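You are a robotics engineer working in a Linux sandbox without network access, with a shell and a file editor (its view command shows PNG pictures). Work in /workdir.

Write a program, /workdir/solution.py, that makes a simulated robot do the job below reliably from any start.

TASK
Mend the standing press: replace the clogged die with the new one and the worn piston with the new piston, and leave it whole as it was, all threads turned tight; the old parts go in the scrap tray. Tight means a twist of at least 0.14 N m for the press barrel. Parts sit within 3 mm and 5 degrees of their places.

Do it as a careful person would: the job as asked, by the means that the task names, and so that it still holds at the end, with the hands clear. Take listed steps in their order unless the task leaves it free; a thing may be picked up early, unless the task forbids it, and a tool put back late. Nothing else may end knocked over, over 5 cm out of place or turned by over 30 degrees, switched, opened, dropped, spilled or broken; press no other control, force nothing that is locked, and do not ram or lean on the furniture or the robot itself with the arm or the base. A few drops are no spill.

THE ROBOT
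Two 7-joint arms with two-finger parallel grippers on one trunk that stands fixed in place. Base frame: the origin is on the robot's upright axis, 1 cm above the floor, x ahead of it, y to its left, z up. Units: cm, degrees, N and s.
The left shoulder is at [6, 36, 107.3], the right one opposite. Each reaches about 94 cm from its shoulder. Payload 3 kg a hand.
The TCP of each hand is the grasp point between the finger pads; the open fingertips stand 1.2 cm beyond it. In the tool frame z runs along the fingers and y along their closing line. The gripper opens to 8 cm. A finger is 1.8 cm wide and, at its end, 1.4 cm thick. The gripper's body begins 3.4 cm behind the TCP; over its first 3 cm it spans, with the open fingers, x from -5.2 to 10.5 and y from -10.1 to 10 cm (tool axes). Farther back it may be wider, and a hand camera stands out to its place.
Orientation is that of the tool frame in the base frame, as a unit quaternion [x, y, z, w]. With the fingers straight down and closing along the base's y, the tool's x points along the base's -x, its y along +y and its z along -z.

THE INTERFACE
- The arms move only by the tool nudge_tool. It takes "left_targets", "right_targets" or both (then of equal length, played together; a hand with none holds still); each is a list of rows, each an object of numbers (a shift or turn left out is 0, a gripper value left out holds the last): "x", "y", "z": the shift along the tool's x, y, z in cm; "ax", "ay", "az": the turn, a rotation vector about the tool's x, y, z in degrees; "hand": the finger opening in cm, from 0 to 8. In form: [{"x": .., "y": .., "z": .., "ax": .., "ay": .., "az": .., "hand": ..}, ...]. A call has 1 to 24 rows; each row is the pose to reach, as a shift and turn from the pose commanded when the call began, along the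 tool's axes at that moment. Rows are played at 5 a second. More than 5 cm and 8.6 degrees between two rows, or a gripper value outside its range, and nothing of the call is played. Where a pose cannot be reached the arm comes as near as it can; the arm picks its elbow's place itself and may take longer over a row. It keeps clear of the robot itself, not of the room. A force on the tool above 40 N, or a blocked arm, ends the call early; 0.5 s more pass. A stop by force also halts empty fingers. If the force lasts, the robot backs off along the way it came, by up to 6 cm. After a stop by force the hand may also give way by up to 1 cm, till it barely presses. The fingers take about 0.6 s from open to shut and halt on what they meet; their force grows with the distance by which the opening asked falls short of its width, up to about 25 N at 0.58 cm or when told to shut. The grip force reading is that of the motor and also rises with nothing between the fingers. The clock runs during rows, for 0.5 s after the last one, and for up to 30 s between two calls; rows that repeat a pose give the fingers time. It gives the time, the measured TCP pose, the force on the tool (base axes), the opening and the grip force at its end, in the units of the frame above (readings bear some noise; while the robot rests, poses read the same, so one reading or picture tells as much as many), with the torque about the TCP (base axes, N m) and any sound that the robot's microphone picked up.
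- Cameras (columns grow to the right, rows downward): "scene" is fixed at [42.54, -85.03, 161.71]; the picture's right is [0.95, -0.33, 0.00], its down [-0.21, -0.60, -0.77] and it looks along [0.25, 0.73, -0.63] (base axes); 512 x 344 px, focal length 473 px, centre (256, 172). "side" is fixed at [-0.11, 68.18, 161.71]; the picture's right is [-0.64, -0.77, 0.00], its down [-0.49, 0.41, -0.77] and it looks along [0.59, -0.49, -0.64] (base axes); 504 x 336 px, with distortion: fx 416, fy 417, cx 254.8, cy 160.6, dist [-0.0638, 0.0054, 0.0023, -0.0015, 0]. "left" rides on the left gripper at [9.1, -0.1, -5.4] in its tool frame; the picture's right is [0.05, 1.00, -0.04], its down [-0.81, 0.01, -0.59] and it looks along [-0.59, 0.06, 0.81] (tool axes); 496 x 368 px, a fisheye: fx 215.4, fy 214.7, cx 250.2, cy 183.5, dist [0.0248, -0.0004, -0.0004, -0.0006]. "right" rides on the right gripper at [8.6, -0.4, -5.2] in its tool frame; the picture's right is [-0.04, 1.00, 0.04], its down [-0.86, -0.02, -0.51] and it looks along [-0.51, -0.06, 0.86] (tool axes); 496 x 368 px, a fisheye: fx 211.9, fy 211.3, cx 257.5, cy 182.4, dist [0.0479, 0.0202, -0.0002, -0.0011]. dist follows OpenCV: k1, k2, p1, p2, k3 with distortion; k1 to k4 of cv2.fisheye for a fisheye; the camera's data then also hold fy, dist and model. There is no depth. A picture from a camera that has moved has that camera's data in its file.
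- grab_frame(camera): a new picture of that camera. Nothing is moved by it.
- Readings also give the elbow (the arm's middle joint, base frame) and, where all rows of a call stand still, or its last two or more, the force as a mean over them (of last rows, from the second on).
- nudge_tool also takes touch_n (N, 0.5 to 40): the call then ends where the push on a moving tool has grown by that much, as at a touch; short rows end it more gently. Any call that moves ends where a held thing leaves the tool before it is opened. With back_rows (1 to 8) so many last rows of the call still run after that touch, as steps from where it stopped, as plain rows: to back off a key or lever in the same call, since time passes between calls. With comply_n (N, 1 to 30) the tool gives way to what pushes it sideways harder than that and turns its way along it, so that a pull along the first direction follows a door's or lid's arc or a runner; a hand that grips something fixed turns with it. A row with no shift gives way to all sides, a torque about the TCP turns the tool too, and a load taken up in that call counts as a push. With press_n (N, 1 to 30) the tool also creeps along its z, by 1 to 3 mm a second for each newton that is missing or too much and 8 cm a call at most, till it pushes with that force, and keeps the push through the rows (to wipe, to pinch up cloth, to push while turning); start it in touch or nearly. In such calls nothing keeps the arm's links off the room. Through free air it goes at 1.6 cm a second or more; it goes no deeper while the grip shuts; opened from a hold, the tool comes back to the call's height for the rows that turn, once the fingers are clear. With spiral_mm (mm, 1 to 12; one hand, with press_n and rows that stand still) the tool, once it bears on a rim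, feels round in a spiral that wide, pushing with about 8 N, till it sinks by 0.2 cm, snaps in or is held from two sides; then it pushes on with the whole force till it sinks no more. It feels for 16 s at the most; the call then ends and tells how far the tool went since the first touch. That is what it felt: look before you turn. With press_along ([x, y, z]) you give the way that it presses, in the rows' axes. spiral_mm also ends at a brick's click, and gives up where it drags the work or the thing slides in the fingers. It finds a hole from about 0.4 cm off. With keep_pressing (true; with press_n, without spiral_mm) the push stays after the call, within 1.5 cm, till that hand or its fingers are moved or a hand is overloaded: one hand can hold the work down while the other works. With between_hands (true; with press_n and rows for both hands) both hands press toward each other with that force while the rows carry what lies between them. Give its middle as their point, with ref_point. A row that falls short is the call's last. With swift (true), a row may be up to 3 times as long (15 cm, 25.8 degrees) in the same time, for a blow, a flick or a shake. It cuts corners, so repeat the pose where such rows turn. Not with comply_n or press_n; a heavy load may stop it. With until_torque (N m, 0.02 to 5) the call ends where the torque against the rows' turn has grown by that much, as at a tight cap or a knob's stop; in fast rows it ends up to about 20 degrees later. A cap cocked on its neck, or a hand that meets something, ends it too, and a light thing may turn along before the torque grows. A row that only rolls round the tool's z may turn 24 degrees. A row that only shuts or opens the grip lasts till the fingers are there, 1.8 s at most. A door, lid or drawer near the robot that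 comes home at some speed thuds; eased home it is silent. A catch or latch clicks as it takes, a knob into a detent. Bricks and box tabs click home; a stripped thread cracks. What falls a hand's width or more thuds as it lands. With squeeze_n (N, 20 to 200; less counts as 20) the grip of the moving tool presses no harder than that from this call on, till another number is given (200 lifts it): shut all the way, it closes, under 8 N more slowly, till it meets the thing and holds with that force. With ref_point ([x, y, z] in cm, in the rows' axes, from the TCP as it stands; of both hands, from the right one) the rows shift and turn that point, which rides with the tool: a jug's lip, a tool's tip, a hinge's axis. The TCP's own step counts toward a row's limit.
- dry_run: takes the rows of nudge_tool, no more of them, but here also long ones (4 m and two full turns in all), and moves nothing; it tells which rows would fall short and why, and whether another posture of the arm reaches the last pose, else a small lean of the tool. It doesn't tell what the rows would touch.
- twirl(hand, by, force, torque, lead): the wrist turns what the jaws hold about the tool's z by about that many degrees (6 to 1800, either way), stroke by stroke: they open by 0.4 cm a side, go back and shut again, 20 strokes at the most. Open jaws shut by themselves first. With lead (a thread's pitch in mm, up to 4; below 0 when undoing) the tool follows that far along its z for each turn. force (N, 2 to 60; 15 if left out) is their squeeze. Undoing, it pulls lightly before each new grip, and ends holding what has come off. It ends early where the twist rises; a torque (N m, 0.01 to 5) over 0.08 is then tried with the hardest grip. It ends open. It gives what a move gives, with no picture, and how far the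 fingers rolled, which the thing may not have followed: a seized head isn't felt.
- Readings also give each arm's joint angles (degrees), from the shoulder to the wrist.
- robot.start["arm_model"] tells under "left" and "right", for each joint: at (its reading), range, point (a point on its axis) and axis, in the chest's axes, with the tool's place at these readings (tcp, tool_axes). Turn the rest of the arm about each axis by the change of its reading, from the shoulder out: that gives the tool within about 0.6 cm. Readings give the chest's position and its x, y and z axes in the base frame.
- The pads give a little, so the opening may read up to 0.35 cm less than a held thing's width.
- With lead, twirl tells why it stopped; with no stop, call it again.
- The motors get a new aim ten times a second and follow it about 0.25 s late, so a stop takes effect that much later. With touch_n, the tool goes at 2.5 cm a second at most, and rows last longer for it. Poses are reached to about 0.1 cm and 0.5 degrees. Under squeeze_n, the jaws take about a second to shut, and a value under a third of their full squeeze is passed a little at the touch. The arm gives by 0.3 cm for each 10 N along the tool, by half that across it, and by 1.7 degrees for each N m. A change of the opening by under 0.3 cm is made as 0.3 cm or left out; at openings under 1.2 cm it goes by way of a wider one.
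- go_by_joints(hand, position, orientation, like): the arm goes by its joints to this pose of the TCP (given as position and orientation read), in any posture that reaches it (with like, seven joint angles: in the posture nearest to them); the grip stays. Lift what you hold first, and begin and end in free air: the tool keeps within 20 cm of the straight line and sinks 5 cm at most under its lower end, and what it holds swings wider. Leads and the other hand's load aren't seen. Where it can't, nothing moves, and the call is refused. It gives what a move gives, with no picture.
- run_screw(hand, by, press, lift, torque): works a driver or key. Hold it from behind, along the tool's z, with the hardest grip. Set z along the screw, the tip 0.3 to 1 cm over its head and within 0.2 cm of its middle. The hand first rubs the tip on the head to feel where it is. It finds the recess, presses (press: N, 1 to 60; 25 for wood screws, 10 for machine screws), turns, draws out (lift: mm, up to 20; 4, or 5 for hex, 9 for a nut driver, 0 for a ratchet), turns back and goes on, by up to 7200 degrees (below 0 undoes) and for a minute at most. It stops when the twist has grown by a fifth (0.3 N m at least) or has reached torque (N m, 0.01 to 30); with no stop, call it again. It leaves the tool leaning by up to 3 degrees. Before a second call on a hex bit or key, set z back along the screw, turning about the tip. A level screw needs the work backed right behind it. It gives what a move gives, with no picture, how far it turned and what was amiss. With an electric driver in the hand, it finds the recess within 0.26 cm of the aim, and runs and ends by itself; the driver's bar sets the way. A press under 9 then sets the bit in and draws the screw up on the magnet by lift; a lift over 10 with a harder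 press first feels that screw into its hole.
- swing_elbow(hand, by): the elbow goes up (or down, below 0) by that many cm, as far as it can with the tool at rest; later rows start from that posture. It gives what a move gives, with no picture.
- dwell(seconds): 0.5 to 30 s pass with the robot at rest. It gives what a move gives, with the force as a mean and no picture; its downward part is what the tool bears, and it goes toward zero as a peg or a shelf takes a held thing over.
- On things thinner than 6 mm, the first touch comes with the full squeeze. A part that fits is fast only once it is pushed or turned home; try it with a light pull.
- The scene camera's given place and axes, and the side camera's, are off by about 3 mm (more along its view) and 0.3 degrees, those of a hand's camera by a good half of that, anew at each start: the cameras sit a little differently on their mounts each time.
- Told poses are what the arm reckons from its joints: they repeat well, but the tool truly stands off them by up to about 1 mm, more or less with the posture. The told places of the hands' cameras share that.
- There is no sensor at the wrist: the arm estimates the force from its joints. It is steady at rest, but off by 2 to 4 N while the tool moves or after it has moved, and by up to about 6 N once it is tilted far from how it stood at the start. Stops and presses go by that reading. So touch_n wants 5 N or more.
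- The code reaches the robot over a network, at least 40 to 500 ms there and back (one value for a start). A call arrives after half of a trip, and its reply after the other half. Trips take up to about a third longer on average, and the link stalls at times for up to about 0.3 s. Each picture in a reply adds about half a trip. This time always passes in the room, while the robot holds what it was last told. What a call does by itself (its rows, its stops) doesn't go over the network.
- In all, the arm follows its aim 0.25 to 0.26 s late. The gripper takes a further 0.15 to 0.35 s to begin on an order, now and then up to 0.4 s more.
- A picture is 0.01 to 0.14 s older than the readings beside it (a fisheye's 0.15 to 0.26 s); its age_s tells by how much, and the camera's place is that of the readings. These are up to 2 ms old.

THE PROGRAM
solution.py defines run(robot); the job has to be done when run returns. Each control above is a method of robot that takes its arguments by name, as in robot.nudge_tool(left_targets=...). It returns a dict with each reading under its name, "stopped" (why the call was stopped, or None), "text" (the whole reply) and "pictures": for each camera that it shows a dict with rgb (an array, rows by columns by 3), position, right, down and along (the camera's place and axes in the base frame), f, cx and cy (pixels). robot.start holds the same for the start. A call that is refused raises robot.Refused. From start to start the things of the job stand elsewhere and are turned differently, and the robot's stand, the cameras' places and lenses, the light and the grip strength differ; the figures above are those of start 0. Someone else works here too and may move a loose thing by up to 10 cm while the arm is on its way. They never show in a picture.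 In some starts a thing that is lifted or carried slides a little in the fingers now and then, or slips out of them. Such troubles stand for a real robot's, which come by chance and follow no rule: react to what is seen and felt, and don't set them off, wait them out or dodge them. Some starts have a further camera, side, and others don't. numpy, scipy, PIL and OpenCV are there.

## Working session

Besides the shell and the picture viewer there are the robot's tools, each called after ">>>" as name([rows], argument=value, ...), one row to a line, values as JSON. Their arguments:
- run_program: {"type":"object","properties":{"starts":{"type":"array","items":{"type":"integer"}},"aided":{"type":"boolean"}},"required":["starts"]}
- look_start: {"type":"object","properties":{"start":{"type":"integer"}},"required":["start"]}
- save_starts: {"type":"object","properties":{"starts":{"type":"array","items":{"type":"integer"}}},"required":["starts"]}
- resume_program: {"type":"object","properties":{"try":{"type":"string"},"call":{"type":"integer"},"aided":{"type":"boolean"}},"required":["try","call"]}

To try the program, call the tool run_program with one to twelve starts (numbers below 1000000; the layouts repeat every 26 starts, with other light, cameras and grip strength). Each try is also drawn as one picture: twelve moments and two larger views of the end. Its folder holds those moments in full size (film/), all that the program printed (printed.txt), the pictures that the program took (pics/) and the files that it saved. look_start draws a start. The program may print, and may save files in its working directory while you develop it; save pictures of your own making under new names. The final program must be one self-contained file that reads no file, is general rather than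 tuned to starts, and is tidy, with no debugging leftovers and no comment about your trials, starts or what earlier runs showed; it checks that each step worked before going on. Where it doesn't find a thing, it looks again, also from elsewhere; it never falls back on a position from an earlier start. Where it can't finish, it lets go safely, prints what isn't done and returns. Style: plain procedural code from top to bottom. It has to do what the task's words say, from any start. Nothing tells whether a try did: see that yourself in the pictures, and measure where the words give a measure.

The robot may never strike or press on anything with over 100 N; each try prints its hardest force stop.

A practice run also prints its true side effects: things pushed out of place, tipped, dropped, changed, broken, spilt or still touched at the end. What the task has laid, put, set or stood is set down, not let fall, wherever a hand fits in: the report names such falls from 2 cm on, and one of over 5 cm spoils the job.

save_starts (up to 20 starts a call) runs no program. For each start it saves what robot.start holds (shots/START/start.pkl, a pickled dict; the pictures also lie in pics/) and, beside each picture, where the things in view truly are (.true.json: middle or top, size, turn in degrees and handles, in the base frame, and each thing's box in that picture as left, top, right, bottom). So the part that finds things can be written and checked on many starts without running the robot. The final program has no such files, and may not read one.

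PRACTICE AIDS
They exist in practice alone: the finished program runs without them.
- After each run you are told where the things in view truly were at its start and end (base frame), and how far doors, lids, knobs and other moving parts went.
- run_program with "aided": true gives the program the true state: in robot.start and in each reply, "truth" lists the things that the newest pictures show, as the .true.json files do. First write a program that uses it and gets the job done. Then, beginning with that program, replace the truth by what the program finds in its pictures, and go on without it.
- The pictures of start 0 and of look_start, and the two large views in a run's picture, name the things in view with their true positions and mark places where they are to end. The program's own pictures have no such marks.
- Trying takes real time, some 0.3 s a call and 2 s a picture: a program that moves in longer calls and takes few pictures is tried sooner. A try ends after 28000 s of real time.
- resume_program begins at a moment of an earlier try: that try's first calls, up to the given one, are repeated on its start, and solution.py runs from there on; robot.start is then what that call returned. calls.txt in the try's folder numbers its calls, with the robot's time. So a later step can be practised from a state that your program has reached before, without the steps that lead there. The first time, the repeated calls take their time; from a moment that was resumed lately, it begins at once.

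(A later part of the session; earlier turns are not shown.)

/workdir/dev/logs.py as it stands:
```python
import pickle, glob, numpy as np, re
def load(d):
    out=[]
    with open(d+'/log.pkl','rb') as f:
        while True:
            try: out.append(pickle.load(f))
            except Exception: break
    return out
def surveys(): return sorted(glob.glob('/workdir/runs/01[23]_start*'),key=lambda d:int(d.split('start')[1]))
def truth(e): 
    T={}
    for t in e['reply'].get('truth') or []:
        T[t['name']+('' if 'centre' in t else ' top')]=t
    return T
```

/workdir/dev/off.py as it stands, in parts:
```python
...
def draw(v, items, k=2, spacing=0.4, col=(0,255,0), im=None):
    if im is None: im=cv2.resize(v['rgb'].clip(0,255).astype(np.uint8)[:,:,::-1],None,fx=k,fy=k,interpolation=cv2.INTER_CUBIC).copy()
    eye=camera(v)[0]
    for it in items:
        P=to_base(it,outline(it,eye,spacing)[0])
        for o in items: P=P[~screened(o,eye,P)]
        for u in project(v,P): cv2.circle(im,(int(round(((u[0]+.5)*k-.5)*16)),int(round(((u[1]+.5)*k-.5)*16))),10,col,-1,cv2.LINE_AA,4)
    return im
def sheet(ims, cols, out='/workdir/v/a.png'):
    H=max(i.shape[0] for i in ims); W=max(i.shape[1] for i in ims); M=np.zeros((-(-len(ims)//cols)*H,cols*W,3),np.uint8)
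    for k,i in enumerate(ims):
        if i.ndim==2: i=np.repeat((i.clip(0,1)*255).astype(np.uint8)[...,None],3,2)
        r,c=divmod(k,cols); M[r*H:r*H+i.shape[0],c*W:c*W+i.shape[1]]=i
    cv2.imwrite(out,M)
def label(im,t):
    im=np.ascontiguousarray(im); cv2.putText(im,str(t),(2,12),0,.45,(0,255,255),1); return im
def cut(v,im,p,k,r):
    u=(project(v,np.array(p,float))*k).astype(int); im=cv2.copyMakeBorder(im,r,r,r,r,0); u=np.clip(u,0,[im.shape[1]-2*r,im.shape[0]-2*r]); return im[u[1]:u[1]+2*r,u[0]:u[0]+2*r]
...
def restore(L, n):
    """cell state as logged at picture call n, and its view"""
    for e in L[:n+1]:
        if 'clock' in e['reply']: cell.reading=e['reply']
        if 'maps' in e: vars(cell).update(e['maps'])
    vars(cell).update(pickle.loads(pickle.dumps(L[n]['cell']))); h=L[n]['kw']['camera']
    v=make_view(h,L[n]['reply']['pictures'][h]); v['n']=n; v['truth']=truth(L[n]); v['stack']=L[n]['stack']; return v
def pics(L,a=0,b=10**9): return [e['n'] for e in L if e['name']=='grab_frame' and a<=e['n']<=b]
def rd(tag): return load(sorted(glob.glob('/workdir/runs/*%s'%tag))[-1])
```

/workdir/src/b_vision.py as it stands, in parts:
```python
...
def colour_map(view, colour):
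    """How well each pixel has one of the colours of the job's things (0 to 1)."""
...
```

```bash
cd /workdir && cat dev/wrap.py dev/off.py dev/show.py dev/calls.py; ls runs | tail -30
```

```text
# ---- development logging (not part of the final program)
import pickle as _pk, time as _time, traceback as _tb, sys as _sys, copy as _copy, functools as _ft
np.set_printoptions(precision=2, suppress=True, linewidth=200)
class _Proxy:
    def __init__(s, robot):
        s._r = robot; s.start = robot.start; s.Refused = robot.Refused; s.n = 0; s.maps = None
        s.f = open('log.pkl', 'wb'); s.T = {}; s.t0 = _time.time(); s._rec('start', {}, robot.start)
    def _rec(s, name, kw, r):
        for t in r.get('truth') or []:
            if 'centre' in t: s.T[t['name']] = t
            elif 'top' in t: s.T[t['name'] + ' top'] = t
        stack = [f.name for f in _tb.extract_stack() if not f.name.startswith(('_', '<'))]
        stack = stack[stack.index('persevere') + 1:-1] if 'persevere' in stack else []
        e = dict(n=s.n, name=name, kw=kw, reply=dict(r), stack=stack, real=_time.time() - s.t0, cpu=_time.process_time())
        if name == 'grab_frame':
            e['cell'] = {k: v for k, v in vars(cell).items() if k not in ('robot', 'reading', 'bare', 'top', 'clutter', 'in_reach', 'views')}
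            if cell.clutter is not s.maps:
                s.maps = cell.clutter; e['maps'] = {k: v for k, v in vars(cell).items() if k in ('bare', 'top', 'clutter', 'in_reach')}
        _pk.dump(e, s.f); s.f.flush(); s.n += 1
        if r.get('sound') or 'sound' in r.get('text', ''): print(s.n - 1, '  SOUND', [l for l in r['text'].split('\n') if 'sound' in l])
        if r.get('stopped') and 'as was asked' not in r['stopped'] and 'amount asked' not in r['stopped']: print(s.n - 1, '  STOP', r['stopped'], stack)
    def __getattr__(s, name):
        def call(**kw):
            r = getattr(s._r, name)(**kw); s._rec(name, kw, r); return r
        return call
def _short(x):
    if isinstance(x, dict) and 'solids' in x: return '%s t%.0f' % (x['point'], tilt(x))
    if isinstance(x, dict) and 'cost' in x: return '%s lean%.0f c%.1f' % (x['hand'], length(swing(-UP, x['axes'][:, 2])), x['cost'])
    if isinstance(x, (bool, np.bool_, str)) or x is None: return str(x)
    if isinstance(x, (float, np.floating)): return '%.2f' % x
    if isinstance(x, tuple) and len(x) == 3 and np.shape(x[1]) == (3, 3): return '%s p%.1f w%.2f' % (x[0], np.degrees(np.arctan2(-x[1][0, 2], -x[1][2, 2])), x[2])
    if isinstance(x, tuple): return ' '.join(_short(y) for y in x)
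    return ''
def _trace(f, before=False):
    @_ft.wraps(f)
    def _g(*a, **k):
        if before: print(PX.n, '==', f.__name__, _short(a), 't%.0f' % cell.reading['clock'])
        r = f(*a, **k)
        if not before: print(PX.n - 1, '  ', f.__name__, ' '.join(x for x in a if isinstance(x, str)), '->', _short(r))
        return r
    return _g
for _n in 'survey put_aside scrap unscrew install tighten mate pick seek set_down inspect'.split():
    if _n in globals(): globals()[_n] = _trace(globals()[_n], True)
for _n in 'lower feel locate find_tray check_grasp stroke'.split(): globals()[_n] = _trace(globals()[_n])
def _grasp_truth(f):
    def _g(*a):
        r = f(*a); h = cell.held; t = PX.T.get({'bar': 'press bar', 'barrel': 'press barrel'}.get(h['name'], h['name'])); p, A = tool(h['hand'])
        print(PX.n - 1, '   grasp', _short(h['grasp']), *(('true', (t['centre'] - p) @ A, t['tilt']) if t else ()))
        return r
    return _g
note_grasp, check_grasp = _grasp_truth(note_grasp), _grasp_truth(check_grasp)
_fit, _judge = fit, judge
def fit(*a, **k):
    r = _fit(*a, **k)
    if _sys._getframe(1).f_code.co_name in ('refit_press', 'unscrew'): print(PX.n - 1, '   press', r[0][0]['point'] - cell.things['stand']['point'], '%.2f' % r[1])
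    return r
def judge(name, item, *a, **k):
    r = _judge(name, item, *a, **k)
    if _sys._getframe(1).f_code.co_name in ('refit', 'inspect', 'seated'): print(PX.n - 1, '   refit', name, r[0]['point'] - item['point'], 't%.1f %.2f' % (tilt(r[0]), r[1]))
    return r
_run = run
def run(robot):
    global PX
    PX = _Proxy(robot); out = _sys.stdout; _sys.stdout = open('out.txt', 'w', buffering=1)
    try: _run(PX)
    except Exception: _tb.print_exc(file=_sys.stdout)
    finally: _sys.stdout.close(); _sys.stdout = out; print(open('out.txt').read().strip().split('\n')[-1][:90], '|', PX.n, 'calls', round(_time.time() - PX.t0), 's')
import sys, glob; sys.path.insert(0,'/workdir/dev')
from logs import *
for _f in sorted(glob.glob('/workdir/src/*.py')): exec(compile(open(_f).read(), _f, 'exec'))
def reset(L):
    cell.reading=L[0]['reply']; cell.trim={h:np.zeros(6) for h in SIDE}; cell.casts={h:[[0,0]] for h in SIDE}
    T={}
    for e in L[::-1]: T.update(truth(e))
    cell.scale=T['press bar']['size'][0]/27; cell.table=T['press stand']['foot_top_z'][0]
    return T
def views_of(L, sel=None):
    out=[]; k=0
    for e in L:
        r=e['reply']
        if 'clock' in r: cell.reading=r
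        for h in SIDE:
            if h in r['pictures']:
                if sel is None or k in sel:
                    v=make_view(h,r['pictures'][h]); v['n']=e['n']; v['truth']=truth(e); v['stack']=e['stack']; out.append(v)
                k+=1
    return out
def true_press(T):
    st=T['press stand']; A=turn(UP*(st['yaw']+180)); p=at_height(st['centre'],st['foot_top_z'][0]); s=cell.scale
    return dict(stand=thing('stand',p,A),bar=thing('bar',p+UP*14.15*s,A),barrel=thing('barrel',p+UP*8.05*s,A),piston=thing('piston',p+UP*9.95*s,A))
def draw(v, items, k=2, spacing=0.4, col=(0,255,0), im=None):
    if im is None: im=cv2.resize(v['rgb'].clip(0,255).astype(np.uint8)[:,:,::-1],None,fx=k,fy=k,interpolation=cv2.INTER_CUBIC).copy()
    eye=camera(v)[0]
    for it in items:
        P=to_base(it,outline(it,eye,spacing)[0])
        for o in items: P=P[~screened(o,eye,P)]
        for u in project(v,P): cv2.circle(im,(int(round(((u[0]+.5)*k-.5)*16)),int(round(((u[1]+.5)*k-.5)*16))),10,col,-1,cv2.LINE_AA,4)
    return im
def sheet(ims, cols, out='/workdir/v/a.png'):
    H=max(i.shape[0] for i in ims); W=max(i.shape[1] for i in ims); M=np.zeros((-(-len(ims)//cols)*H,cols*W,3),np.uint8)
    for k,i in enumerate(ims):
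        if i.ndim==2: i=np.repeat((i.clip(0,1)*255).astype(np.uint8)[...,None],3,2)
        r,c=divmod(k,cols); M[r*H:r*H+i.shape[0],c*W:c*W+i.shape[1]]=i
    cv2.imwrite(out,M)
def label(im,t):
    im=np.ascontiguousarray(im); cv2.putText(im,str(t),(2,12),0,.45,(0,255,255),1); return im
def cut(v,im,p,k,r):
    u=(project(v,np.array(p,float))*k).astype(int); im=cv2.copyMakeBorder(im,r,r,r,r,0); u=np.clip(u,0,[im.shape[1]-2*r,im.shape[0]-2*r]); return im[u[1]:u[1]+2*r,u[0]:u[0]+2*r]
np.set_printoptions(precision=2,suppress=True,linewidth=200)
def true_part(t, shape):
    A=np.eye(3)
    if t['tilt']>45: A=None
    return thing(shape,t['centre'],A)
def restore(L, n):
    """cell state as logged at picture call n, and its view"""
    for e in L[:n+1]:
        if 'clock' in e['reply']: cell.reading=e['reply']
        if 'maps' in e: vars(cell).update(e['maps'])
    vars(cell).update(pickle.loads(pickle.dumps(L[n]['cell']))); h=L[n]['kw']['camera']
    v=make_view(h,L[n]['reply']['pictures'][h]); v['n']=n; v['truth']=truth(L[n]); v['stack']=L[n]['stack']; return v
def pics(L,a=0,b=10**9): return [e['n'] for e in L if e['name']=='grab_frame' and a<=e['n']<=b]
def rd(tag): return load(sorted(glob.glob('/workdir/runs/*%s'%tag))[-1])
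exec(open('dev/off.py').read())
ims=[]; k=1; r=None
for a in sys.argv[1:]:
    if 'start' in a: L=rd(a); continue
    if a[0]=='k': k=float(a[1:]); continue
    if a[0]=='r': r=int(a[1:]); continue
    for n in (pics(L,*map(int,a.split('-'))) if '-' in a else [pics(L,0,int(a))[-1]]):
        v=restore(L,n)
        if cell.held and 'grasp' in cell.held: cell.things[cell.held['name']]=in_hand(cell.held['grasp'],tool(cell.held['hand']))
        im=draw(v,list(cell.things.values()),k,.6)
        if r: im=cut(v,im,v['tool'][0]+2*v['tool'][1][:,2],k,r)
        ims.append(label(im,'%d %s'%(n,v['stack'][-2] if len(v['stack'])>1 else '')))
sheet(ims,max(1,min(len(ims),1500//ims[0].shape[1])))
exec(open('dev/off.py').read())
L=rd(sys.argv[1]); a,b=map(int,sys.argv[2].split('-')); names=sys.argv[3:]
for e in L[a:b+1]:
    r=e['reply']; T=truth(e); kw=e['kw']; h='right' if 'right_targets' in kw else 'left'
    if names and names[0]=='press_n' and 'press_n' not in kw: continue
    s=' '.join('%s y%s t%s'%(T[n]['centre'],T[n]['yaw'],T[n]['tilt']) for n in names if n in T)
    if e['name']=='nudge_tool':
        rows=kw[h+'_targets']; print(e['n'],e['stack'][-2][:6],len(rows),'az%.0f'%rows[-1].get('az',0),r[h+'_position'],'q%.0f'%r[h+'_joint angles'][6],r[h+'_force'],r[h+'_moment'][2],'w',r[h+'_gripper_width'],(r['stopped'] or '')[4:16],s)
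    elif s: print(e['n'],'pic',s)
012_start31
012_start32
012_start33
012_start34
012_start35
012_start36
012_start37
013_start38
013_start39
013_start41
013_start42
013_start43
013_start44
013_start45
013_start46
013_start47
013_start48
013_start49
013_start51
014_start3
015_start3
015_start6
016_start11
016_start2
016_start20
016_start22
016_start3
016_start4
016_start6
016_start9
```

```bash
cd /workdir && for s in 3 20; do echo "=== $s"; cut -c1-110 runs/016_start$s/out.txt | sed 's/  */ /g' | grep -v "refit.* 0\.[6-9].$" | grep -v " press \[" | tail -60; done
```

```text
=== 3
128 grasp [ 0.02 -0. 3.04] p-0.1 w2.66 true [-0.04 0.08 3.13] 0
131 lower right -> -0.01
137 == unscrew barrel t261
158 stroke left -> 239.99 None
175 stroke left -> 239.74 None
192 stroke left -> 239.96 None
209 stroke left -> 240.00 None
225 stroke left -> 240.13 None
239 stroke left -> 240.00 None
247 grasp [0. 0. 3.16] p0.3 w2.82 true [ 0.04 -0.02 3.21] 0
253 == put_aside barrel t438
253 == set_down t438
256 check_grasp -> 0.00
256 grasp [0. 0. 3.16] p0.3 w2.82 true [ 0.05 -0.06 3.22] 1
259 lower left -> 0.07
265 == scrap clogged die t457
265 == pick clogged die right lean0 c0.3 t457
277 grasp [ 0.03 -0. 1.11] p0.1 w2.62 true [0. 0.04 1.18] 0
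279 == set_down t485
283 check_grasp -> 0.00
283 grasp [ 0.03 -0. 1.11] p0.1 w2.62 true [ 0.05 -0.03 1.14] 0
286 lower right -> 0.02
292 == install new die t504
292 == pick new die left lean0 c0.5 t504
303 grasp [-0.03 -0. 1.06] p0.1 w2.66 true [ 0.13 -0. 1. ] 0
305 == mate new die t530
309 check_grasp -> 0.17
309 grasp [-0.05 -0. 1.04] p-2.8 w2.66 true [ 0.09 -0.01 1.02] 0
316 lower left -> -0.12
323 lower left -> -0.43
324 lower left -> -0.08
328 == install barrel t562
328 == pick barrel left lean0 c0.0 t562
338 grasp [-0.04 0. 3.5 ] p-0.0 w2.82 true [-0.02 -0. 3.48] 0
340 == mate barrel t579
343 check_grasp -> 0.00
343 grasp [-0.04 0. 3.5 ] p-0.0 w2.82 true [0.02 0.01 3.45] 0
350 lower left -> -0.37
351 lower left -> -0.08
355 == tighten barrel t603
372 stroke left -> 239.97 None
389 stroke left -> 239.72 None
404 stroke left -> 239.60 None
419 stroke left -> 239.74 None
433 stroke left -> 239.81 None
tighten barrel: the fingers missed the barrel
452 == tighten barrel t752
tighten barrel: not seen in place: stand
457 == seek stand t759
468 locate stand -> [62.32 12.31 74.83] t0 0.48
478 locate stand -> [63.14 12.23 74.83] t0 0.39
489 locate stand -> [61.77 13.6 74.83] t0 0.56
499 locate stand -> [62.83 12.29 74.83] t0 0.41
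513 locate stand -> [62.23 10.73 74.83] t0 0.56
526 locate stand -> [62.71 12.25 74.83] t0 0.46
536 locate stand -> [62.51 12.23 74.83] t0 0.44
546 locate stand -> [63.46 12.1 74.83] t0 0.37
558 locate stand -> [66.22 49.17 74.83] t0 0.28
574 locate stand -> [106.19 -25.29 74.83] t0 0.25
Stopped, as the stand is nowhere to be seen. Not done: tighten barrel, install new piston, install bar, park l
=== 20
40 feel left -> -0.08
59 find_tray -> [ 75. -12. 73.07] t0
59 locate block -> [67.52 35.21 73.04] t0 0.86
59 locate new piston -> [77.87 33.7 74.42] t88 0.73
59 locate new die -> [71.98 39.52 74.37] t32 0.80
77 locate new piston -> [77.81 33.73 74.54] t87 0.80
91 locate new die -> [72.03 39.5 74.54] t32 0.83
92 == put_aside bar t186
92 == pick bar left lean0 c0.1 t186
101 grasp [-4.07 0. 0.72] p-0.2 w3.11 true [-4.06 0.14 0.64] 0
103 == set_down t208
106 check_grasp -> 0.14
106 grasp [-4.07 -0. 0.58] p-0.2 w3.11 true [-4.18 -0.09 0.73] 0
109 lower left -> 0.17
115 == scrap worn piston t232
115 == pick worn piston right lean20 c1.1 t232
128 grasp [ 1.03 -0. 3.22] p19.9 w3.04 true [1.18 0. 3.18] 0
130 == set_down t271
134 check_grasp -> 0.22
134 grasp [0.96 0.01 3.3 ] p17.9 w3.04 true [1.17 0.02 3.18] 0
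137 lower right -> -0.05
143 == unscrew barrel t293
164 stroke left -> 239.80 None
181 stroke left -> 240.32 None
196 stroke left -> 240.07 None
211 stroke left -> 240.08 None
226 stroke left -> 240.21 None
243 stroke left -> 239.80 None
253 grasp [0.02 0. 3.56] p-0.1 w3.22 true [0.06 0.07 3.43] 0
259 == put_aside barrel t483
259 == set_down t483
262 check_grasp -> 0.24
262 grasp [ 0.03 -0. 3.32] p-0.1 w3.22 true [-0.02 0.09 3.43] 0
265 lower left -> 0.20
271 == scrap clogged die t503
271 == pick clogged die right lean20 c1.9 t503
scrap clogged die: the fingers missed the clogged die
283 == seek clogged die t532
297 locate clogged die -> [53.78 22.83 81.17] t77 0.38
310 locate clogged die -> [48.96 24.38 75.76] t39 0.26
320 locate clogged die -> [55.32 20.5 82.69] t35 0.30
329 locate clogged die -> [ 77.44 -21.91 74.75] t38 0.50
346 locate clogged die -> [ 75.58 -22.79 74.31] t89 0.32
359 locate clogged die -> [71.93 39.64 74.44] t30 0.74
373 locate clogged die -> [66.61 39.17 74.99] t0 0.52
374 == scrap clogged die t708
374 == pick clogged die right lean20 c2.7 t708
scrap clogged die: the fingers missed the clogged die
386 == seek clogged die t737
398 locate clogged die -> [53.95 22.82 81.42] t80 0.29
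407 locate clogged die -> [47.64 45.85 77.57] t85 0.41
422 locate clogged die -> [45.67 43.84 83.66] t86 0.30
433 locate clogged die -> [ 74.24 -22.29 74.58] t37 0.39
450 locate clogged die -> [ 80.35 -21.19 73.76] t0 0.30
463 locate clogged die -> [55.66 18.36 82.25] t88 0.53
476 locate clogged die -> [51.77 21.93 77.67] t87 0.28
491 locate clogged die -> [89.59 38.1 80.95] t33 0.30
505 locate clogged die -> [ 83.68 -22.43 75.5 ] t87 0.45
519 locate clogged die -> [ 83.62 -21.45 73.76] t0 0.33
Stopped, as the clogged die is nowhere to be seen. Not done: scrap clogged die, install new die, install barre
```

```bash
cd /workdir && ls runs/016_start20; python dev/calls.py 016_start20 240-285 "clogged die" "press barrel" | cut -c1-170
```

```text
calls.txt
film
film.png
log.pkl
out.txt
pics
printed.txt
solution.py
240 stroke 4 az-30 [73.08, 11.91, 85.87] q-12 [1.0, -0.3, 8.3] 0.0 w 3.17  [73.1, 12.1, 82.1] y-175.0 t0
241 stroke 4 az-30 [73.13, 12.0, 85.85] q15 [1.2, 1.2, 7.8] -0.18 w 3.17  [73.1, 12.1, 82.1] y-145.0 t0
242 stroke 4 az-30 [73.12, 12.04, 85.84] q42 [-0.1, 2.7, 9.1] -0.22 w 3.17  [73.1, 12.1, 82.1] y-115.0 t0
243 stroke 4 az-30 [73.12, 12.03, 85.84] q69 [-1.7, 1.8, 8.0] -0.23 w 3.17  [73.1, 12.1, 82.1] y-85.0 t0
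244 regrip 2 az0 [73.13, 12.04, 85.83] q69 [-1.0, 0.0, 1.2] -0.21 w 4.66  [73.1, 12.1, 82.1] y-85.0 t0
245 move 1 az0 [72.88, 11.97, 85.08] q69 [0.0, 1.3, 0.8] 0.08 w 4.66  [73.1, 12.1, 82.1] y-85.0 t0
246 regrip 6 az115 [72.85, 11.93, 85.1] q-35 [-1.0, 0.3, 0.0] 0.01 w 4.66  [73.1, 12.1, 82.1] y-85.0 t0
247 settle 1 az-0 [73.0, 12.07, 85.53] q-36 [-0.3, 1.0, 1.1] -0.24 w 4.66  [73.1, 12.1, 82.1] y-85.0 t0
248 settle 1 az0 [73.01, 12.1, 85.54] q-35 [-0.3, 1.1, 0.3] -0.19 w 4.66  [73.1, 12.1, 82.1] y-85.0 t0
249 settle 1 az0 [72.98, 11.93, 85.53] q-35 [-0.6, 0.5, 0.2] -0.16 w 4.66  [73.1, 12.1, 82.1] y-85.0 t0
250 settle 1 az0 [73.07, 12.02, 85.53] q-35 [-0.6, 0.1, -0.5] -0.21 w 4.66  [73.1, 12.1, 82.1] y-85.0 t0
251 regrip 2 az0 [73.06, 12.01, 85.53] q-35 [-0.3, 0.2, 0.4] -0.18 w 3.22  [73.1, 12.1, 82.1] y-85.0 t0
252 pic [73.1, 12.1, 82.1] y-85.0 t0
253 pic [73.1, 12.1, 82.1] y-85.0 t0
254 move 5 az0 [73.03, 11.99, 86.31] q-35 [-0.4, 1.7, -2.0] -0.21 w 3.22  [73.1, 12.1, 82.8] y-85.0 t0
255 pic [73.1, 12.1, 82.8] y-85.0 t0
256 pic [73.1, 12.1, 82.8] y-85.0 t0
257 move 9 az-0 [73.03, 12.04, 89.61] q-36 [-1.4, 0.6, -2.2] -0.22 w 3.22  [73.1, 12.1, 86.2] y-85.0 t0
258 recove 2 az0 [73.04, 12.03, 89.61] q-36 [-1.4, 0.6, -2.2] -0.21 w 3.22  [73.1, 12.1, 86.2] y-85.0 t0
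259 move 7 az-45 [81.98, 24.02, 89.58] q-8 [-0.4, 0.9, -1.7] -0.05 w 3.22  [82.0, 24.1, 86.2] y-40.0 t1
260 move 2 az-0 [82.07, 24.01, 84.16] q-7 [-1.1, 0.5, -1.0] -0.07 w 3.22  [82.1, 24.1, 80.7] y-40.0 t0
261 pic [82.1, 24.1, 80.7] y-40.0 t0
262 pic [73.1, 12.1, 79.1] y-72.0 t0 [82.1, 24.1, 80.7] y-40.0 t0
263 move 1 az0 [82.03, 24.01, 82.9] q-7 [-0.5, 0.3, -1.8] 0.04 w 3.22  [73.1, 12.1, 79.1] y-72.0 t0 [82.1, 24.1, 79.5] y-40.0 t0
264 move 12 az0 [82.0, 23.99, 80.33] q-7 [0.3, -0.8, -1.8] -0.01 w 3.22  [73.1, 12.1, 79.1] y-72.0 t0 [82.0, 24.1, 76.9] y-40.0 t0
265 move 17 az0 [81.99, 23.98, 80.14] q-7 [0.5, 0.9, -1.9] 0.0 w 3.22 ped in row 8 [73.1, 12.1, 79.1] y-72.0 t0 [82.1, 24.1, 76.7] y-40.0 t0
266 releas 2 az0 [81.99, 23.98, 80.14] q-7 [0.0, 0.7, 0.4] 0.03 w 3.83  [73.1, 12.1, 79.1] y-72.0 t0 [82.1, 24.1, 76.7] y-40.0 t0
267 releas 2 az0 [81.99, 23.98, 80.13] q-7 [-0.8, 0.6, 1.0] -0.01 w 4.73  [73.1, 12.1, 79.1] y-72.0 t0 [82.1, 24.1, 76.7] y-40.0 t0
268 move 6 az-0 [82.03, 23.99, 84.04] q-7 [-0.3, 0.2, -0.3] -0.07 w 4.73  [73.1, 12.1, 79.1] y-72.0 t0 [82.1, 24.1, 76.7] y-40.0 t0
269 pic [73.1, 12.1, 79.1] y-72.0 t0 [82.1, 24.1, 76.7] y-40.0 t0
270 pic [73.1, 12.1, 79.1] y-72.0 t0 [82.1, 24.1, 76.7] y-40.0 t0
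271 reach_ 2 az0 [44.03, -44.0, 106.09] q-2 [-0.2, 0.1, 0.7] -0.02 w 5.35  [73.1, 12.1, 79.1] y-72.0 t0 [82.1, 24.1, 76.7] y-40.0 t0
272 move 8 az-0 [82.06, 24.06, 105.94] q-9 [0.3, 0.8, 0.9] -0.04 w 4.73  [73.1, 12.1, 79.1] y-72.0 t0 [82.1, 24.1, 76.7] y-40.0 t0
273 move 15 az-20 [43.98, 43.97, 106.0] q-12 [0.3, 1.1, 1.3] 0.11 w 4.73  [73.1, 12.1, 79.1] y-72.0 t0 [82.1, 24.1, 76.7] y-40.0 t0
274 move 21 az-27 [72.59, 11.83, 106.09] q10 [-0.9, -0.1, 1.6] 0.06 w 5.35  [73.1, 12.1, 79.1] y-72.0 t0 [82.1, 24.1, 76.7] y-40.0 t0
275 move 8 az-0 [72.74, 11.94, 84.18] q11 [-1.8, -0.1, 2.3] -0.11 w 5.35  [73.1, 12.1, 79.1] y-72.0 t0 [82.1, 24.1, 76.7] y-40.0 t0
276 pic [73.1, 12.1, 79.1] y-72.0 t0 [82.1, 24.1, 76.7] y-40.0 t0
277 pic [73.1, 12.1, 79.1] y-72.0 t0 [82.1, 24.1, 76.7] y-40.0 t0
278 move 1 az-0 [73.08, 12.01, 83.16] q11 [-1.3, 0.7, 1.5] 0.08 w 5.35  [73.1, 12.1, 79.1] y-72.0 t0 [82.1, 24.1, 76.7] y-40.0 t0
279 move 16 az0 [73.06, 12.01, 80.13] q11 [-0.7, 0.2, 1.9] 0.01 w 5.35  [73.1, 12.1, 79.1] y-72.0 t0 [82.1, 24.1, 76.7] y-40.0 t0
280 pick 2 az0 [73.05, 12.0, 80.14] q11 [-1.4, -0.4, 1.9] 0.12 w 3.69  [73.1, 12.1, 79.1] y-72.0 t0 [82.1, 24.1, 76.7] y-40.0 t0
281 pick 2 az0 [73.05, 12.0, 80.15] q11 [-1.2, 0.2, 2.1] 0.03 w 5.38  [73.1, 12.1, 79.1] y-72.0 t0 [82.1, 24.1, 76.7] y-40.0 t0
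282 move 6 az0 [73.02, 12.08, 84.16] q11 [-1.2, 0.2, 0.7] -0.03 w 5.38  [73.1, 12.1, 79.1] y-72.0 t0 [82.1, 24.1, 76.7] y-40.0 t0
283 views_ 2 az0 [43.98, 43.97, 106.01] q-12 [0.0, 0.6, 0.5] -0.07 w 7.99  [73.1, 12.1, 79.1] y-72.0 t0 [82.1, 24.1, 76.7] y-40.0 t0
284 move 8 az0 [72.98, 12.11, 106.0] q10 [-1.2, 0.0, 0.6] -0.15 w 5.38  [73.1, 12.1, 79.1] y-72.0 t0 [82.1, 24.1, 76.7] y-40.0 t0
285 move 22 az28 [43.79, -43.87, 106.19] q-2 [-0.7, 1.2, 0.4] 0.03 w 5.38  [73.1, 12.1, 79.1] y-72.0 t0 [82.1, 24.1, 76.7] y-40.0 t0
```

```bash
cd /workdir && for s in 2 4 11; do echo "=== $s"; cut -c1-110 runs/016_start$s/out.txt | sed 's/  */ /g' | grep -v "refit.* 0\.[6-9].$" | grep -v " press \[" | grep -A40 "== scrap clogged" | head -24; done; python dev/show.py 016_start20 k2 r120 277 290 294 297 016_start3 270 276 290 
```

```text
=== 2
266 == scrap clogged die t449
266 == pick clogged die right lean0 c0.3 t449
280 grasp [-0.01 -0. 1.07] p-0.1 w2.87 true [ 0.05 -0.07 1.08] 0
282 == set_down t479
286 check_grasp -> 0.07
286 grasp [-0.02 -0. 1. ] p-0.1 w2.87 true [-0.03 -0.04 1.07] 12
289 lower right -> -0.17
307 locate clogged die -> [79.09 -4.61 75.27] t0 0.41
308 == seek clogged die t528
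318 locate clogged die -> [69.8 19.3 74.77] t0 0.55
329 locate clogged die -> [69.35 20.46 76.93] t0 0.46
339 locate clogged die -> [51.64 51.97 83.67] t76 0.47
354 locate clogged die -> [45.1 49.66 79.32] t37 0.25
365 locate clogged die -> [ 65.69 -20.86 75.25] t39 0.40
383 locate clogged die -> [ 64.68 -21.26 74.77] t0 0.33
396 locate clogged die -> [55.79 37.13 83.25] t39 0.46
411 locate clogged die -> [51.49 31.83 84.43] t89 0.23
424 locate clogged die -> [58.73 29.05 77.8 ] t35 0.46
439 locate clogged die -> [51.97 25.79 84.01] t87 0.18
455 locate clogged die -> [ 85.46 -16.45 75.74] t40 0.44
471 locate clogged die -> [ 81.51 -17.64 75.33] t86 0.36
Stopped, as the clogged die is nowhere to be seen. Not done: scrap clogged die, install new die, install barre
=== 4
267 == scrap clogged die t468
267 == pick clogged die right lean10 c1.1 t468
279 grasp [-0.1 -0. 1.18] p-10.1 w2.81 true [-0.14 -0.05 1.12] 0
281 == set_down t498
286 check_grasp -> 0.09
286 grasp [-0.1 -0. 1.09] p-10.1 w2.81 true [-0.01 0.01 1.19] 12
289 lower right -> -0.03
304 locate clogged die -> [ 74.16 -19.84 74.56] t0 0.45
305 == seek clogged die t542
314 locate clogged die -> [ 53.86 -19.63 76.81] t39 0.25
328 locate clogged die -> [59.3 14.83 77.32] t33 0.38
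338 locate clogged die -> [66.04 14.58 80.85] t84 0.14
352 locate clogged die -> [ 68.28 -31.91 74.44] t33 0.41
365 locate clogged die -> [ 75.51 -34.43 75.27] t89 0.45
378 locate clogged die -> [65.47 35.7 83.25] t34 0.40
388 locate clogged die -> [61.04 40.93 79.14] t33 0.22
404 locate clogged die -> [62.39 38.39 79.5 ] t35 0.30
422 locate clogged die -> [ 56.75 -11.63 82.21] t42 0.36
432 locate clogged die -> None 0.00
Stopped, as the clogged die is nowhere to be seen. Not done: scrap clogged die, install new die, install barre
=== 11
268 == scrap clogged die t457
268 == pick clogged die right lean0 c1.9 t457
scrap clogged die: the right hand stopped on its way (the arm fell short)
272 == scrap clogged die t470
272 == pick clogged die right lean0 c1.9 t470
scrap clogged die: the right hand stopped on its way (the arm fell short)
274 == scrap clogged die t473
274 == pick clogged die right lean0 c1.9 t473
scrap clogged die: the right hand stopped on its way (the arm fell short)
276 == scrap clogged die t475
276 == pick clogged die right lean0 c1.9 t475
scrap clogged die: the right hand stopped on its way (the arm fell short)
278 == scrap clogged die t478
278 == pick clogged die right lean0 c1.9 t478
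scrap clogged die: the right hand stopped on its way (the arm fell short)
280 == scrap clogged die t480
280 == pick clogged die right lean0 c1.9 t480
scrap clogged die: the right hand stopped on its way (the arm fell short)
282 == scrap clogged die t482
282 == pick clogged die right lean0 c1.9 t482
scrap clogged die: the right hand stopped on its way (the arm fell short)
284 == scrap clogged die t485
284 == pick clogged die right lean0 c1.9 t485
scrap clogged die: the right hand stopped on its way (the arm fell short)
```

View /workdir/v/a.png

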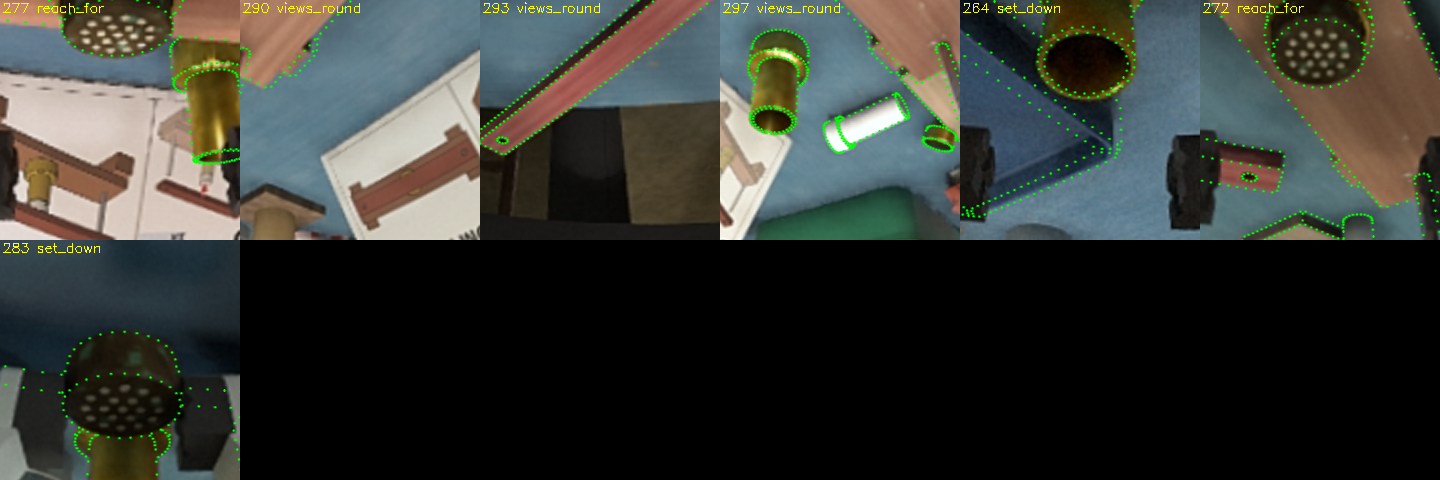

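```bash
cd /workdir && cat > dev/t_dark.py <<'E'
exec(open('dev/off.py').read())
ims=[]
for tag,a,b in (('016_start2',292,307),('016_start4',292,304),('016_start3',288,291),('016_start20',284,297),('016_start9',280,300)):
    L=rd(tag); T={}
    for n in pics(L,a,b)[:4]:
        for e in L[:n+1]: T.update(truth(e))
        v=restore(L,n); p=T['clogged die']['centre']
        im=draw(v,[],2); ims.append(label(cut(v,im,p,2,70),'%s %d'%(tag[9:],n)))
        m=cv2.resize(colour_map(v,'dark'),None,fx=2,fy=2); ims.append(cut(v,m,p,2,70))
sheet(ims,10)
E
python dev/t_dark.py; python dev/show.py 016_start20 k2 277; cp v/a.png v/b.png; python dev/t_dark.py
```

```text
(no output)
```

View /workdir/v/a.png

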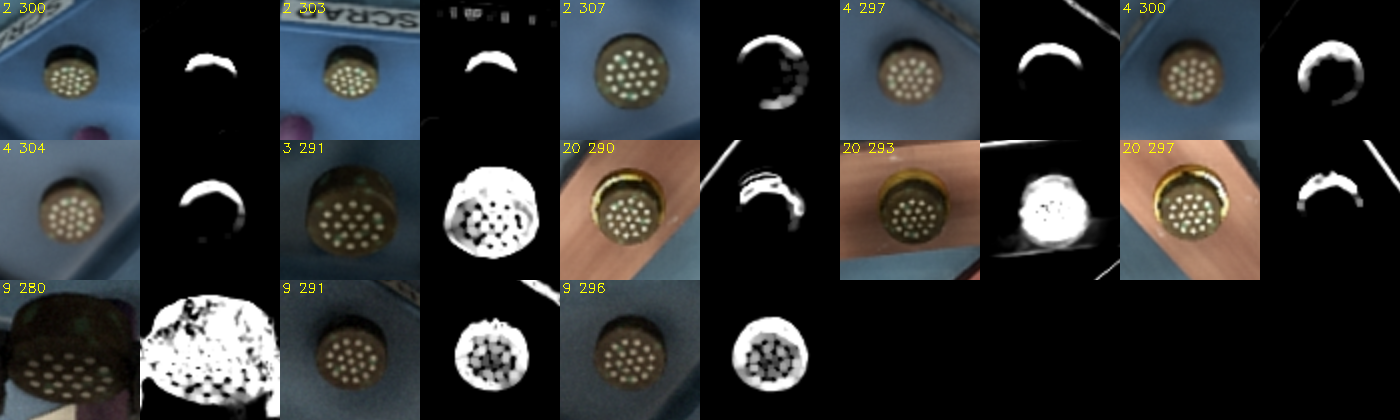

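View /workdir/v/b.png

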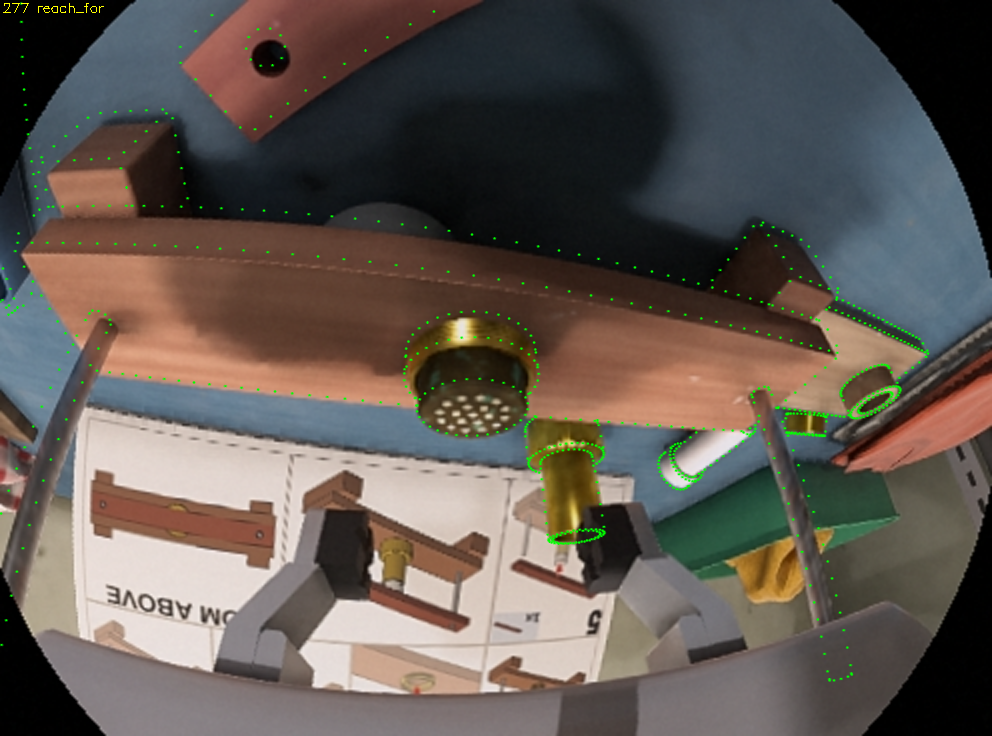

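```bash
cd /workdir && python dev/calls.py 016_start3 418-450 "press stand" "press barrel" | cut -c1-175 | sed 's/, / /g'; grep -n -A12 "== tighten" runs/016_start9/out.txt | cut -c1-100
```

```text
418 stroke 4 az30 [61.92 12.13 85.85] q-114 [-3.9 1.8 6.4] 0.17 w 2.78  [61.9 12.1 82.0] y-89.0 t0 [61.9 12.1 82.3] y-48.0 t0
419 stroke 4 az30 [61.91 12.14 85.85] q-140 [-3.8 2.7 5.9] 0.12 w 2.78  [61.9 12.1 82.0] y-89.0 t0 [61.9 12.1 82.3] y-78.0 t0
420 regrip 2 az0 [61.91 12.14 85.85] q-141 [-1.1 1.9 0.0] 0.07 w 4.29  [61.9 12.1 82.0] y-89.0 t0 [61.9 12.1 82.3] y-78.0 t0
421 move 1 az-0 [61.87 12.17 85.41] q-140 [-0.8 0.5 1.5] 0.1 w 4.29  [61.9 12.1 82.0] y-89.0 t0 [61.9 12.1 82.3] y-78.0 t0
422 regrip 12 az-240 [61.86 12.17 85.48] q77 [-1.8 1.3 -0.1] 0.11 w 4.29  [61.9 12.1 82.0] y-89.0 t0 [61.9 12.1 82.3] y-78.0 t0
423 settle 1 az-0 [61.86 12.16 85.74] q77 [-0.1 1.2 -0.6] 0.01 w 4.29  [61.9 12.1 82.0] y-89.0 t0 [61.9 12.1 82.3] y-78.0 t0
424 regrip 2 az0 [61.85 12.16 85.75] q77 [-0.9 1.3 0.0] -0.01 w 2.78  [61.8 12.2 82.0] y-89.0 t0 [61.8 12.2 82.3] y-78.0 t0
425 stroke 4 az0 [61.85 12.16 85.75] q77 [-3.5 2.5 8.0] 0.04 w 2.78  [61.8 12.2 82.0] y-89.0 t0 [61.8 12.2 82.3] y-78.0 t0
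426 stroke 4 az30 [61.85 12.17 85.74] q50 [-4.1 2.7 7.7] -0.01 w 2.78  [61.8 12.2 82.0] y-89.0 t0 [61.8 12.2 82.3] y-108.0 t0
427 stroke 4 az30 [61.85 12.18 85.73] q22 [-4.0 2.4 8.4] 0.09 w 2.78  [61.8 12.2 82.0] y-89.0 t0 [61.8 12.2 82.3] y-138.0 t0
428 stroke 4 az30 [61.85 12.19 85.72] q-5 [-4.7 2.8 11.0] 0.14 w 2.78  [61.8 12.2 82.0] y-89.0 t0 [61.8 12.2 82.3] y-168.0 t0
429 stroke 4 az30 [61.86 12.2 85.71] q-32 [-2.9 3.0 8.6] 0.1 w 2.78  [61.8 12.2 82.0] y-89.0 t0 [61.8 12.2 82.3] y162.0 t0
430 stroke 4 az30 [61.87 12.2 85.69] q-60 [-2.9 3.0 8.4] 0.1 w 2.78  [61.8 12.2 82.0] y-89.0 t0 [61.8 12.2 82.3] y132.0 t0
431 stroke 4 az30 [61.87 12.19 85.66] q-87 [-4.6 3.1 8.7] 0.16 w 2.78  [61.8 12.2 82.0] y-89.0 t0 [61.8 12.2 82.3] y102.0 t0
432 stroke 4 az30 [61.88 12.19 85.65] q-114 [-5.1 1.7 8.1] 0.09 w 2.78  [61.8 12.2 82.0] y-89.0 t0 [61.8 12.2 82.2] y72.0 t0
433 stroke 4 az30 [61.88 12.18 85.64] q-140 [-3.6 1.6 8.6] 0.15 w 2.78  [61.8 12.2 82.0] y-89.0 t0 [61.8 12.2 82.2] y42.0 t0
434 regrip 2 az0 [61.88 12.18 85.64] q-141 [-0.8 0.5 0.3] 0.15 w 4.29  [61.8 12.2 82.0] y-89.0 t0 [61.8 12.2 82.2] y42.0 t0
435 move 1 az0 [61.85 12.13 85.41] q-140 [0.0 0.7 1.1] 0.21 w 4.29  [61.8 12.2 82.0] y-89.0 t0 [61.8 12.2 82.2] y42.0 t0
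436 regrip 13 az-240 [61.89 12.12 85.41] q77 [-0.2 1.3 -0.1] 0.1 w 4.29  [61.8 12.2 82.0] y-89.0 t0 [61.8 12.2 82.2] y42.0 t0
437 settle 1 az0 [61.89 12.13 85.7] q76 [0.3 1.1 -0.6] 0.12 w 4.29  [61.8 12.2 82.0] y-89.0 t0 [61.8 12.2 82.2] y42.0 t0
438 settle 1 az-0 [61.87 12.15 85.7] q77 [-0.1 0.0 -0.2] 0.09 w 4.29  [61.8 12.2 82.0] y-89.0 t0 [61.8 12.2 82.2] y42.0 t0
439 regrip 2 az0 [61.86 12.16 85.7] q77 [0.7 0.2 0.0] 0.1 w 2.78  [61.8 12.2 82.0] y-88.0 t0 [61.8 12.2 82.2] y42.0 t0
440 stroke 4 az0 [61.87 12.16 85.69] q77 [-2.6 1.8 8.0] 0.08 w 2.78  [61.8 12.2 82.0] y-88.0 t0 [61.8 12.2 82.2] y42.0 t0
441 stroke 4 az30 [61.94 12.16 85.66] q50 [-1.5 -1.3 4.3] 0.44 w 2.78  [61.9 12.2 82.0] y-95.0 t0 [61.9 12.2 82.2] y13.0 t0
442 stroke 4 az30 [62.06 12.08 85.68] q23 [-0.1 1.8 6.9] 0.54 w 2.78  [62.0 12.1 82.0] y-124.0 t0 [62.0 12.1 82.2] y-15.0 t0
443 stroke 4 az30 [62.06 12.17 85.65] q-4 [-1.1 0.8 6.3] 0.61 w 2.8  [62.0 12.1 82.0] y-153.0 t0 [62.0 12.1 82.2] y-44.0 t0
444 stroke 4 az30 [61.76 12.06 85.01] q-31 [-4.2 -0.4 2.5] 0.6 w 2.85  [61.9 12.2 81.3] y-180.0 t4 [61.9 12.2 81.6] y-71.0 t4
445 regrip 2 az0 [61.63 12.06 84.93] q-30 [-1.0 1.0 0.1] 0.14 w 4.35  [61.4 12.0 80.5] y-178.0 t9 [61.3 12.0 80.7] y-70.0 t9
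446 move 1 az-0 [61.98 12.26 85.61] q-33 [0.3 1.0 -0.5] 0.22 w 4.35  [61.4 12.0 80.5] y-178.0 t9 [61.3 12.0 80.7] y-70.0 t9
447 regrip 7 az-120 [62.01 12.21 85.61] q77 [-0.6 1.5 0.4] 0.16 w 4.35  [61.4 12.0 80.5] y-178.0 t9 [61.3 12.0 80.7] y-70.0 t9
448 settle 1 az0 [61.85 12.2 85.7] q77 [-1.1 0.4 0.1] 0.19 w 4.35  [61.4 12.0 80.5] y-178.0 t9 [61.3 12.0 80.7] y-70.0 t9
449 regrip 2 az0 [61.86 12.22 85.71] q77 [-1.5 0.6 -0.1] 0.17 w 0.0  [61.4 12.0 80.5] y-178.0 t9 [61.3 12.0 80.7] y-70.0 t9
450 leave_ 2 az0 [61.86 12.22 85.71] q77 [-1.5 0.6 -0.1] 0.18 w 4.77  [61.4 12.0 80.5] y-178.0 t9 [61.3 12.0 80.7] y-70.0 t9
90:406 == tighten barrel t739
91-408    press [ 0.   -0.04  0.  ] 0.71
92-423    stroke left -> 240.03 None
93-440    stroke left -> 240.03 None
94-454    stroke left -> 240.26 None
95-468    stroke left -> 240.03 None
96-484    stroke left -> 239.88 None
97-499    stroke left -> 239.43 None
98-516    stroke left -> 29.22 None
99-531    stroke left -> 0.00 0.76
100-535    press [ 0.18 -0.01  0.  ] 0.81
101-540    lower left -> -0.02
102-541    feel left -> -0.02
```

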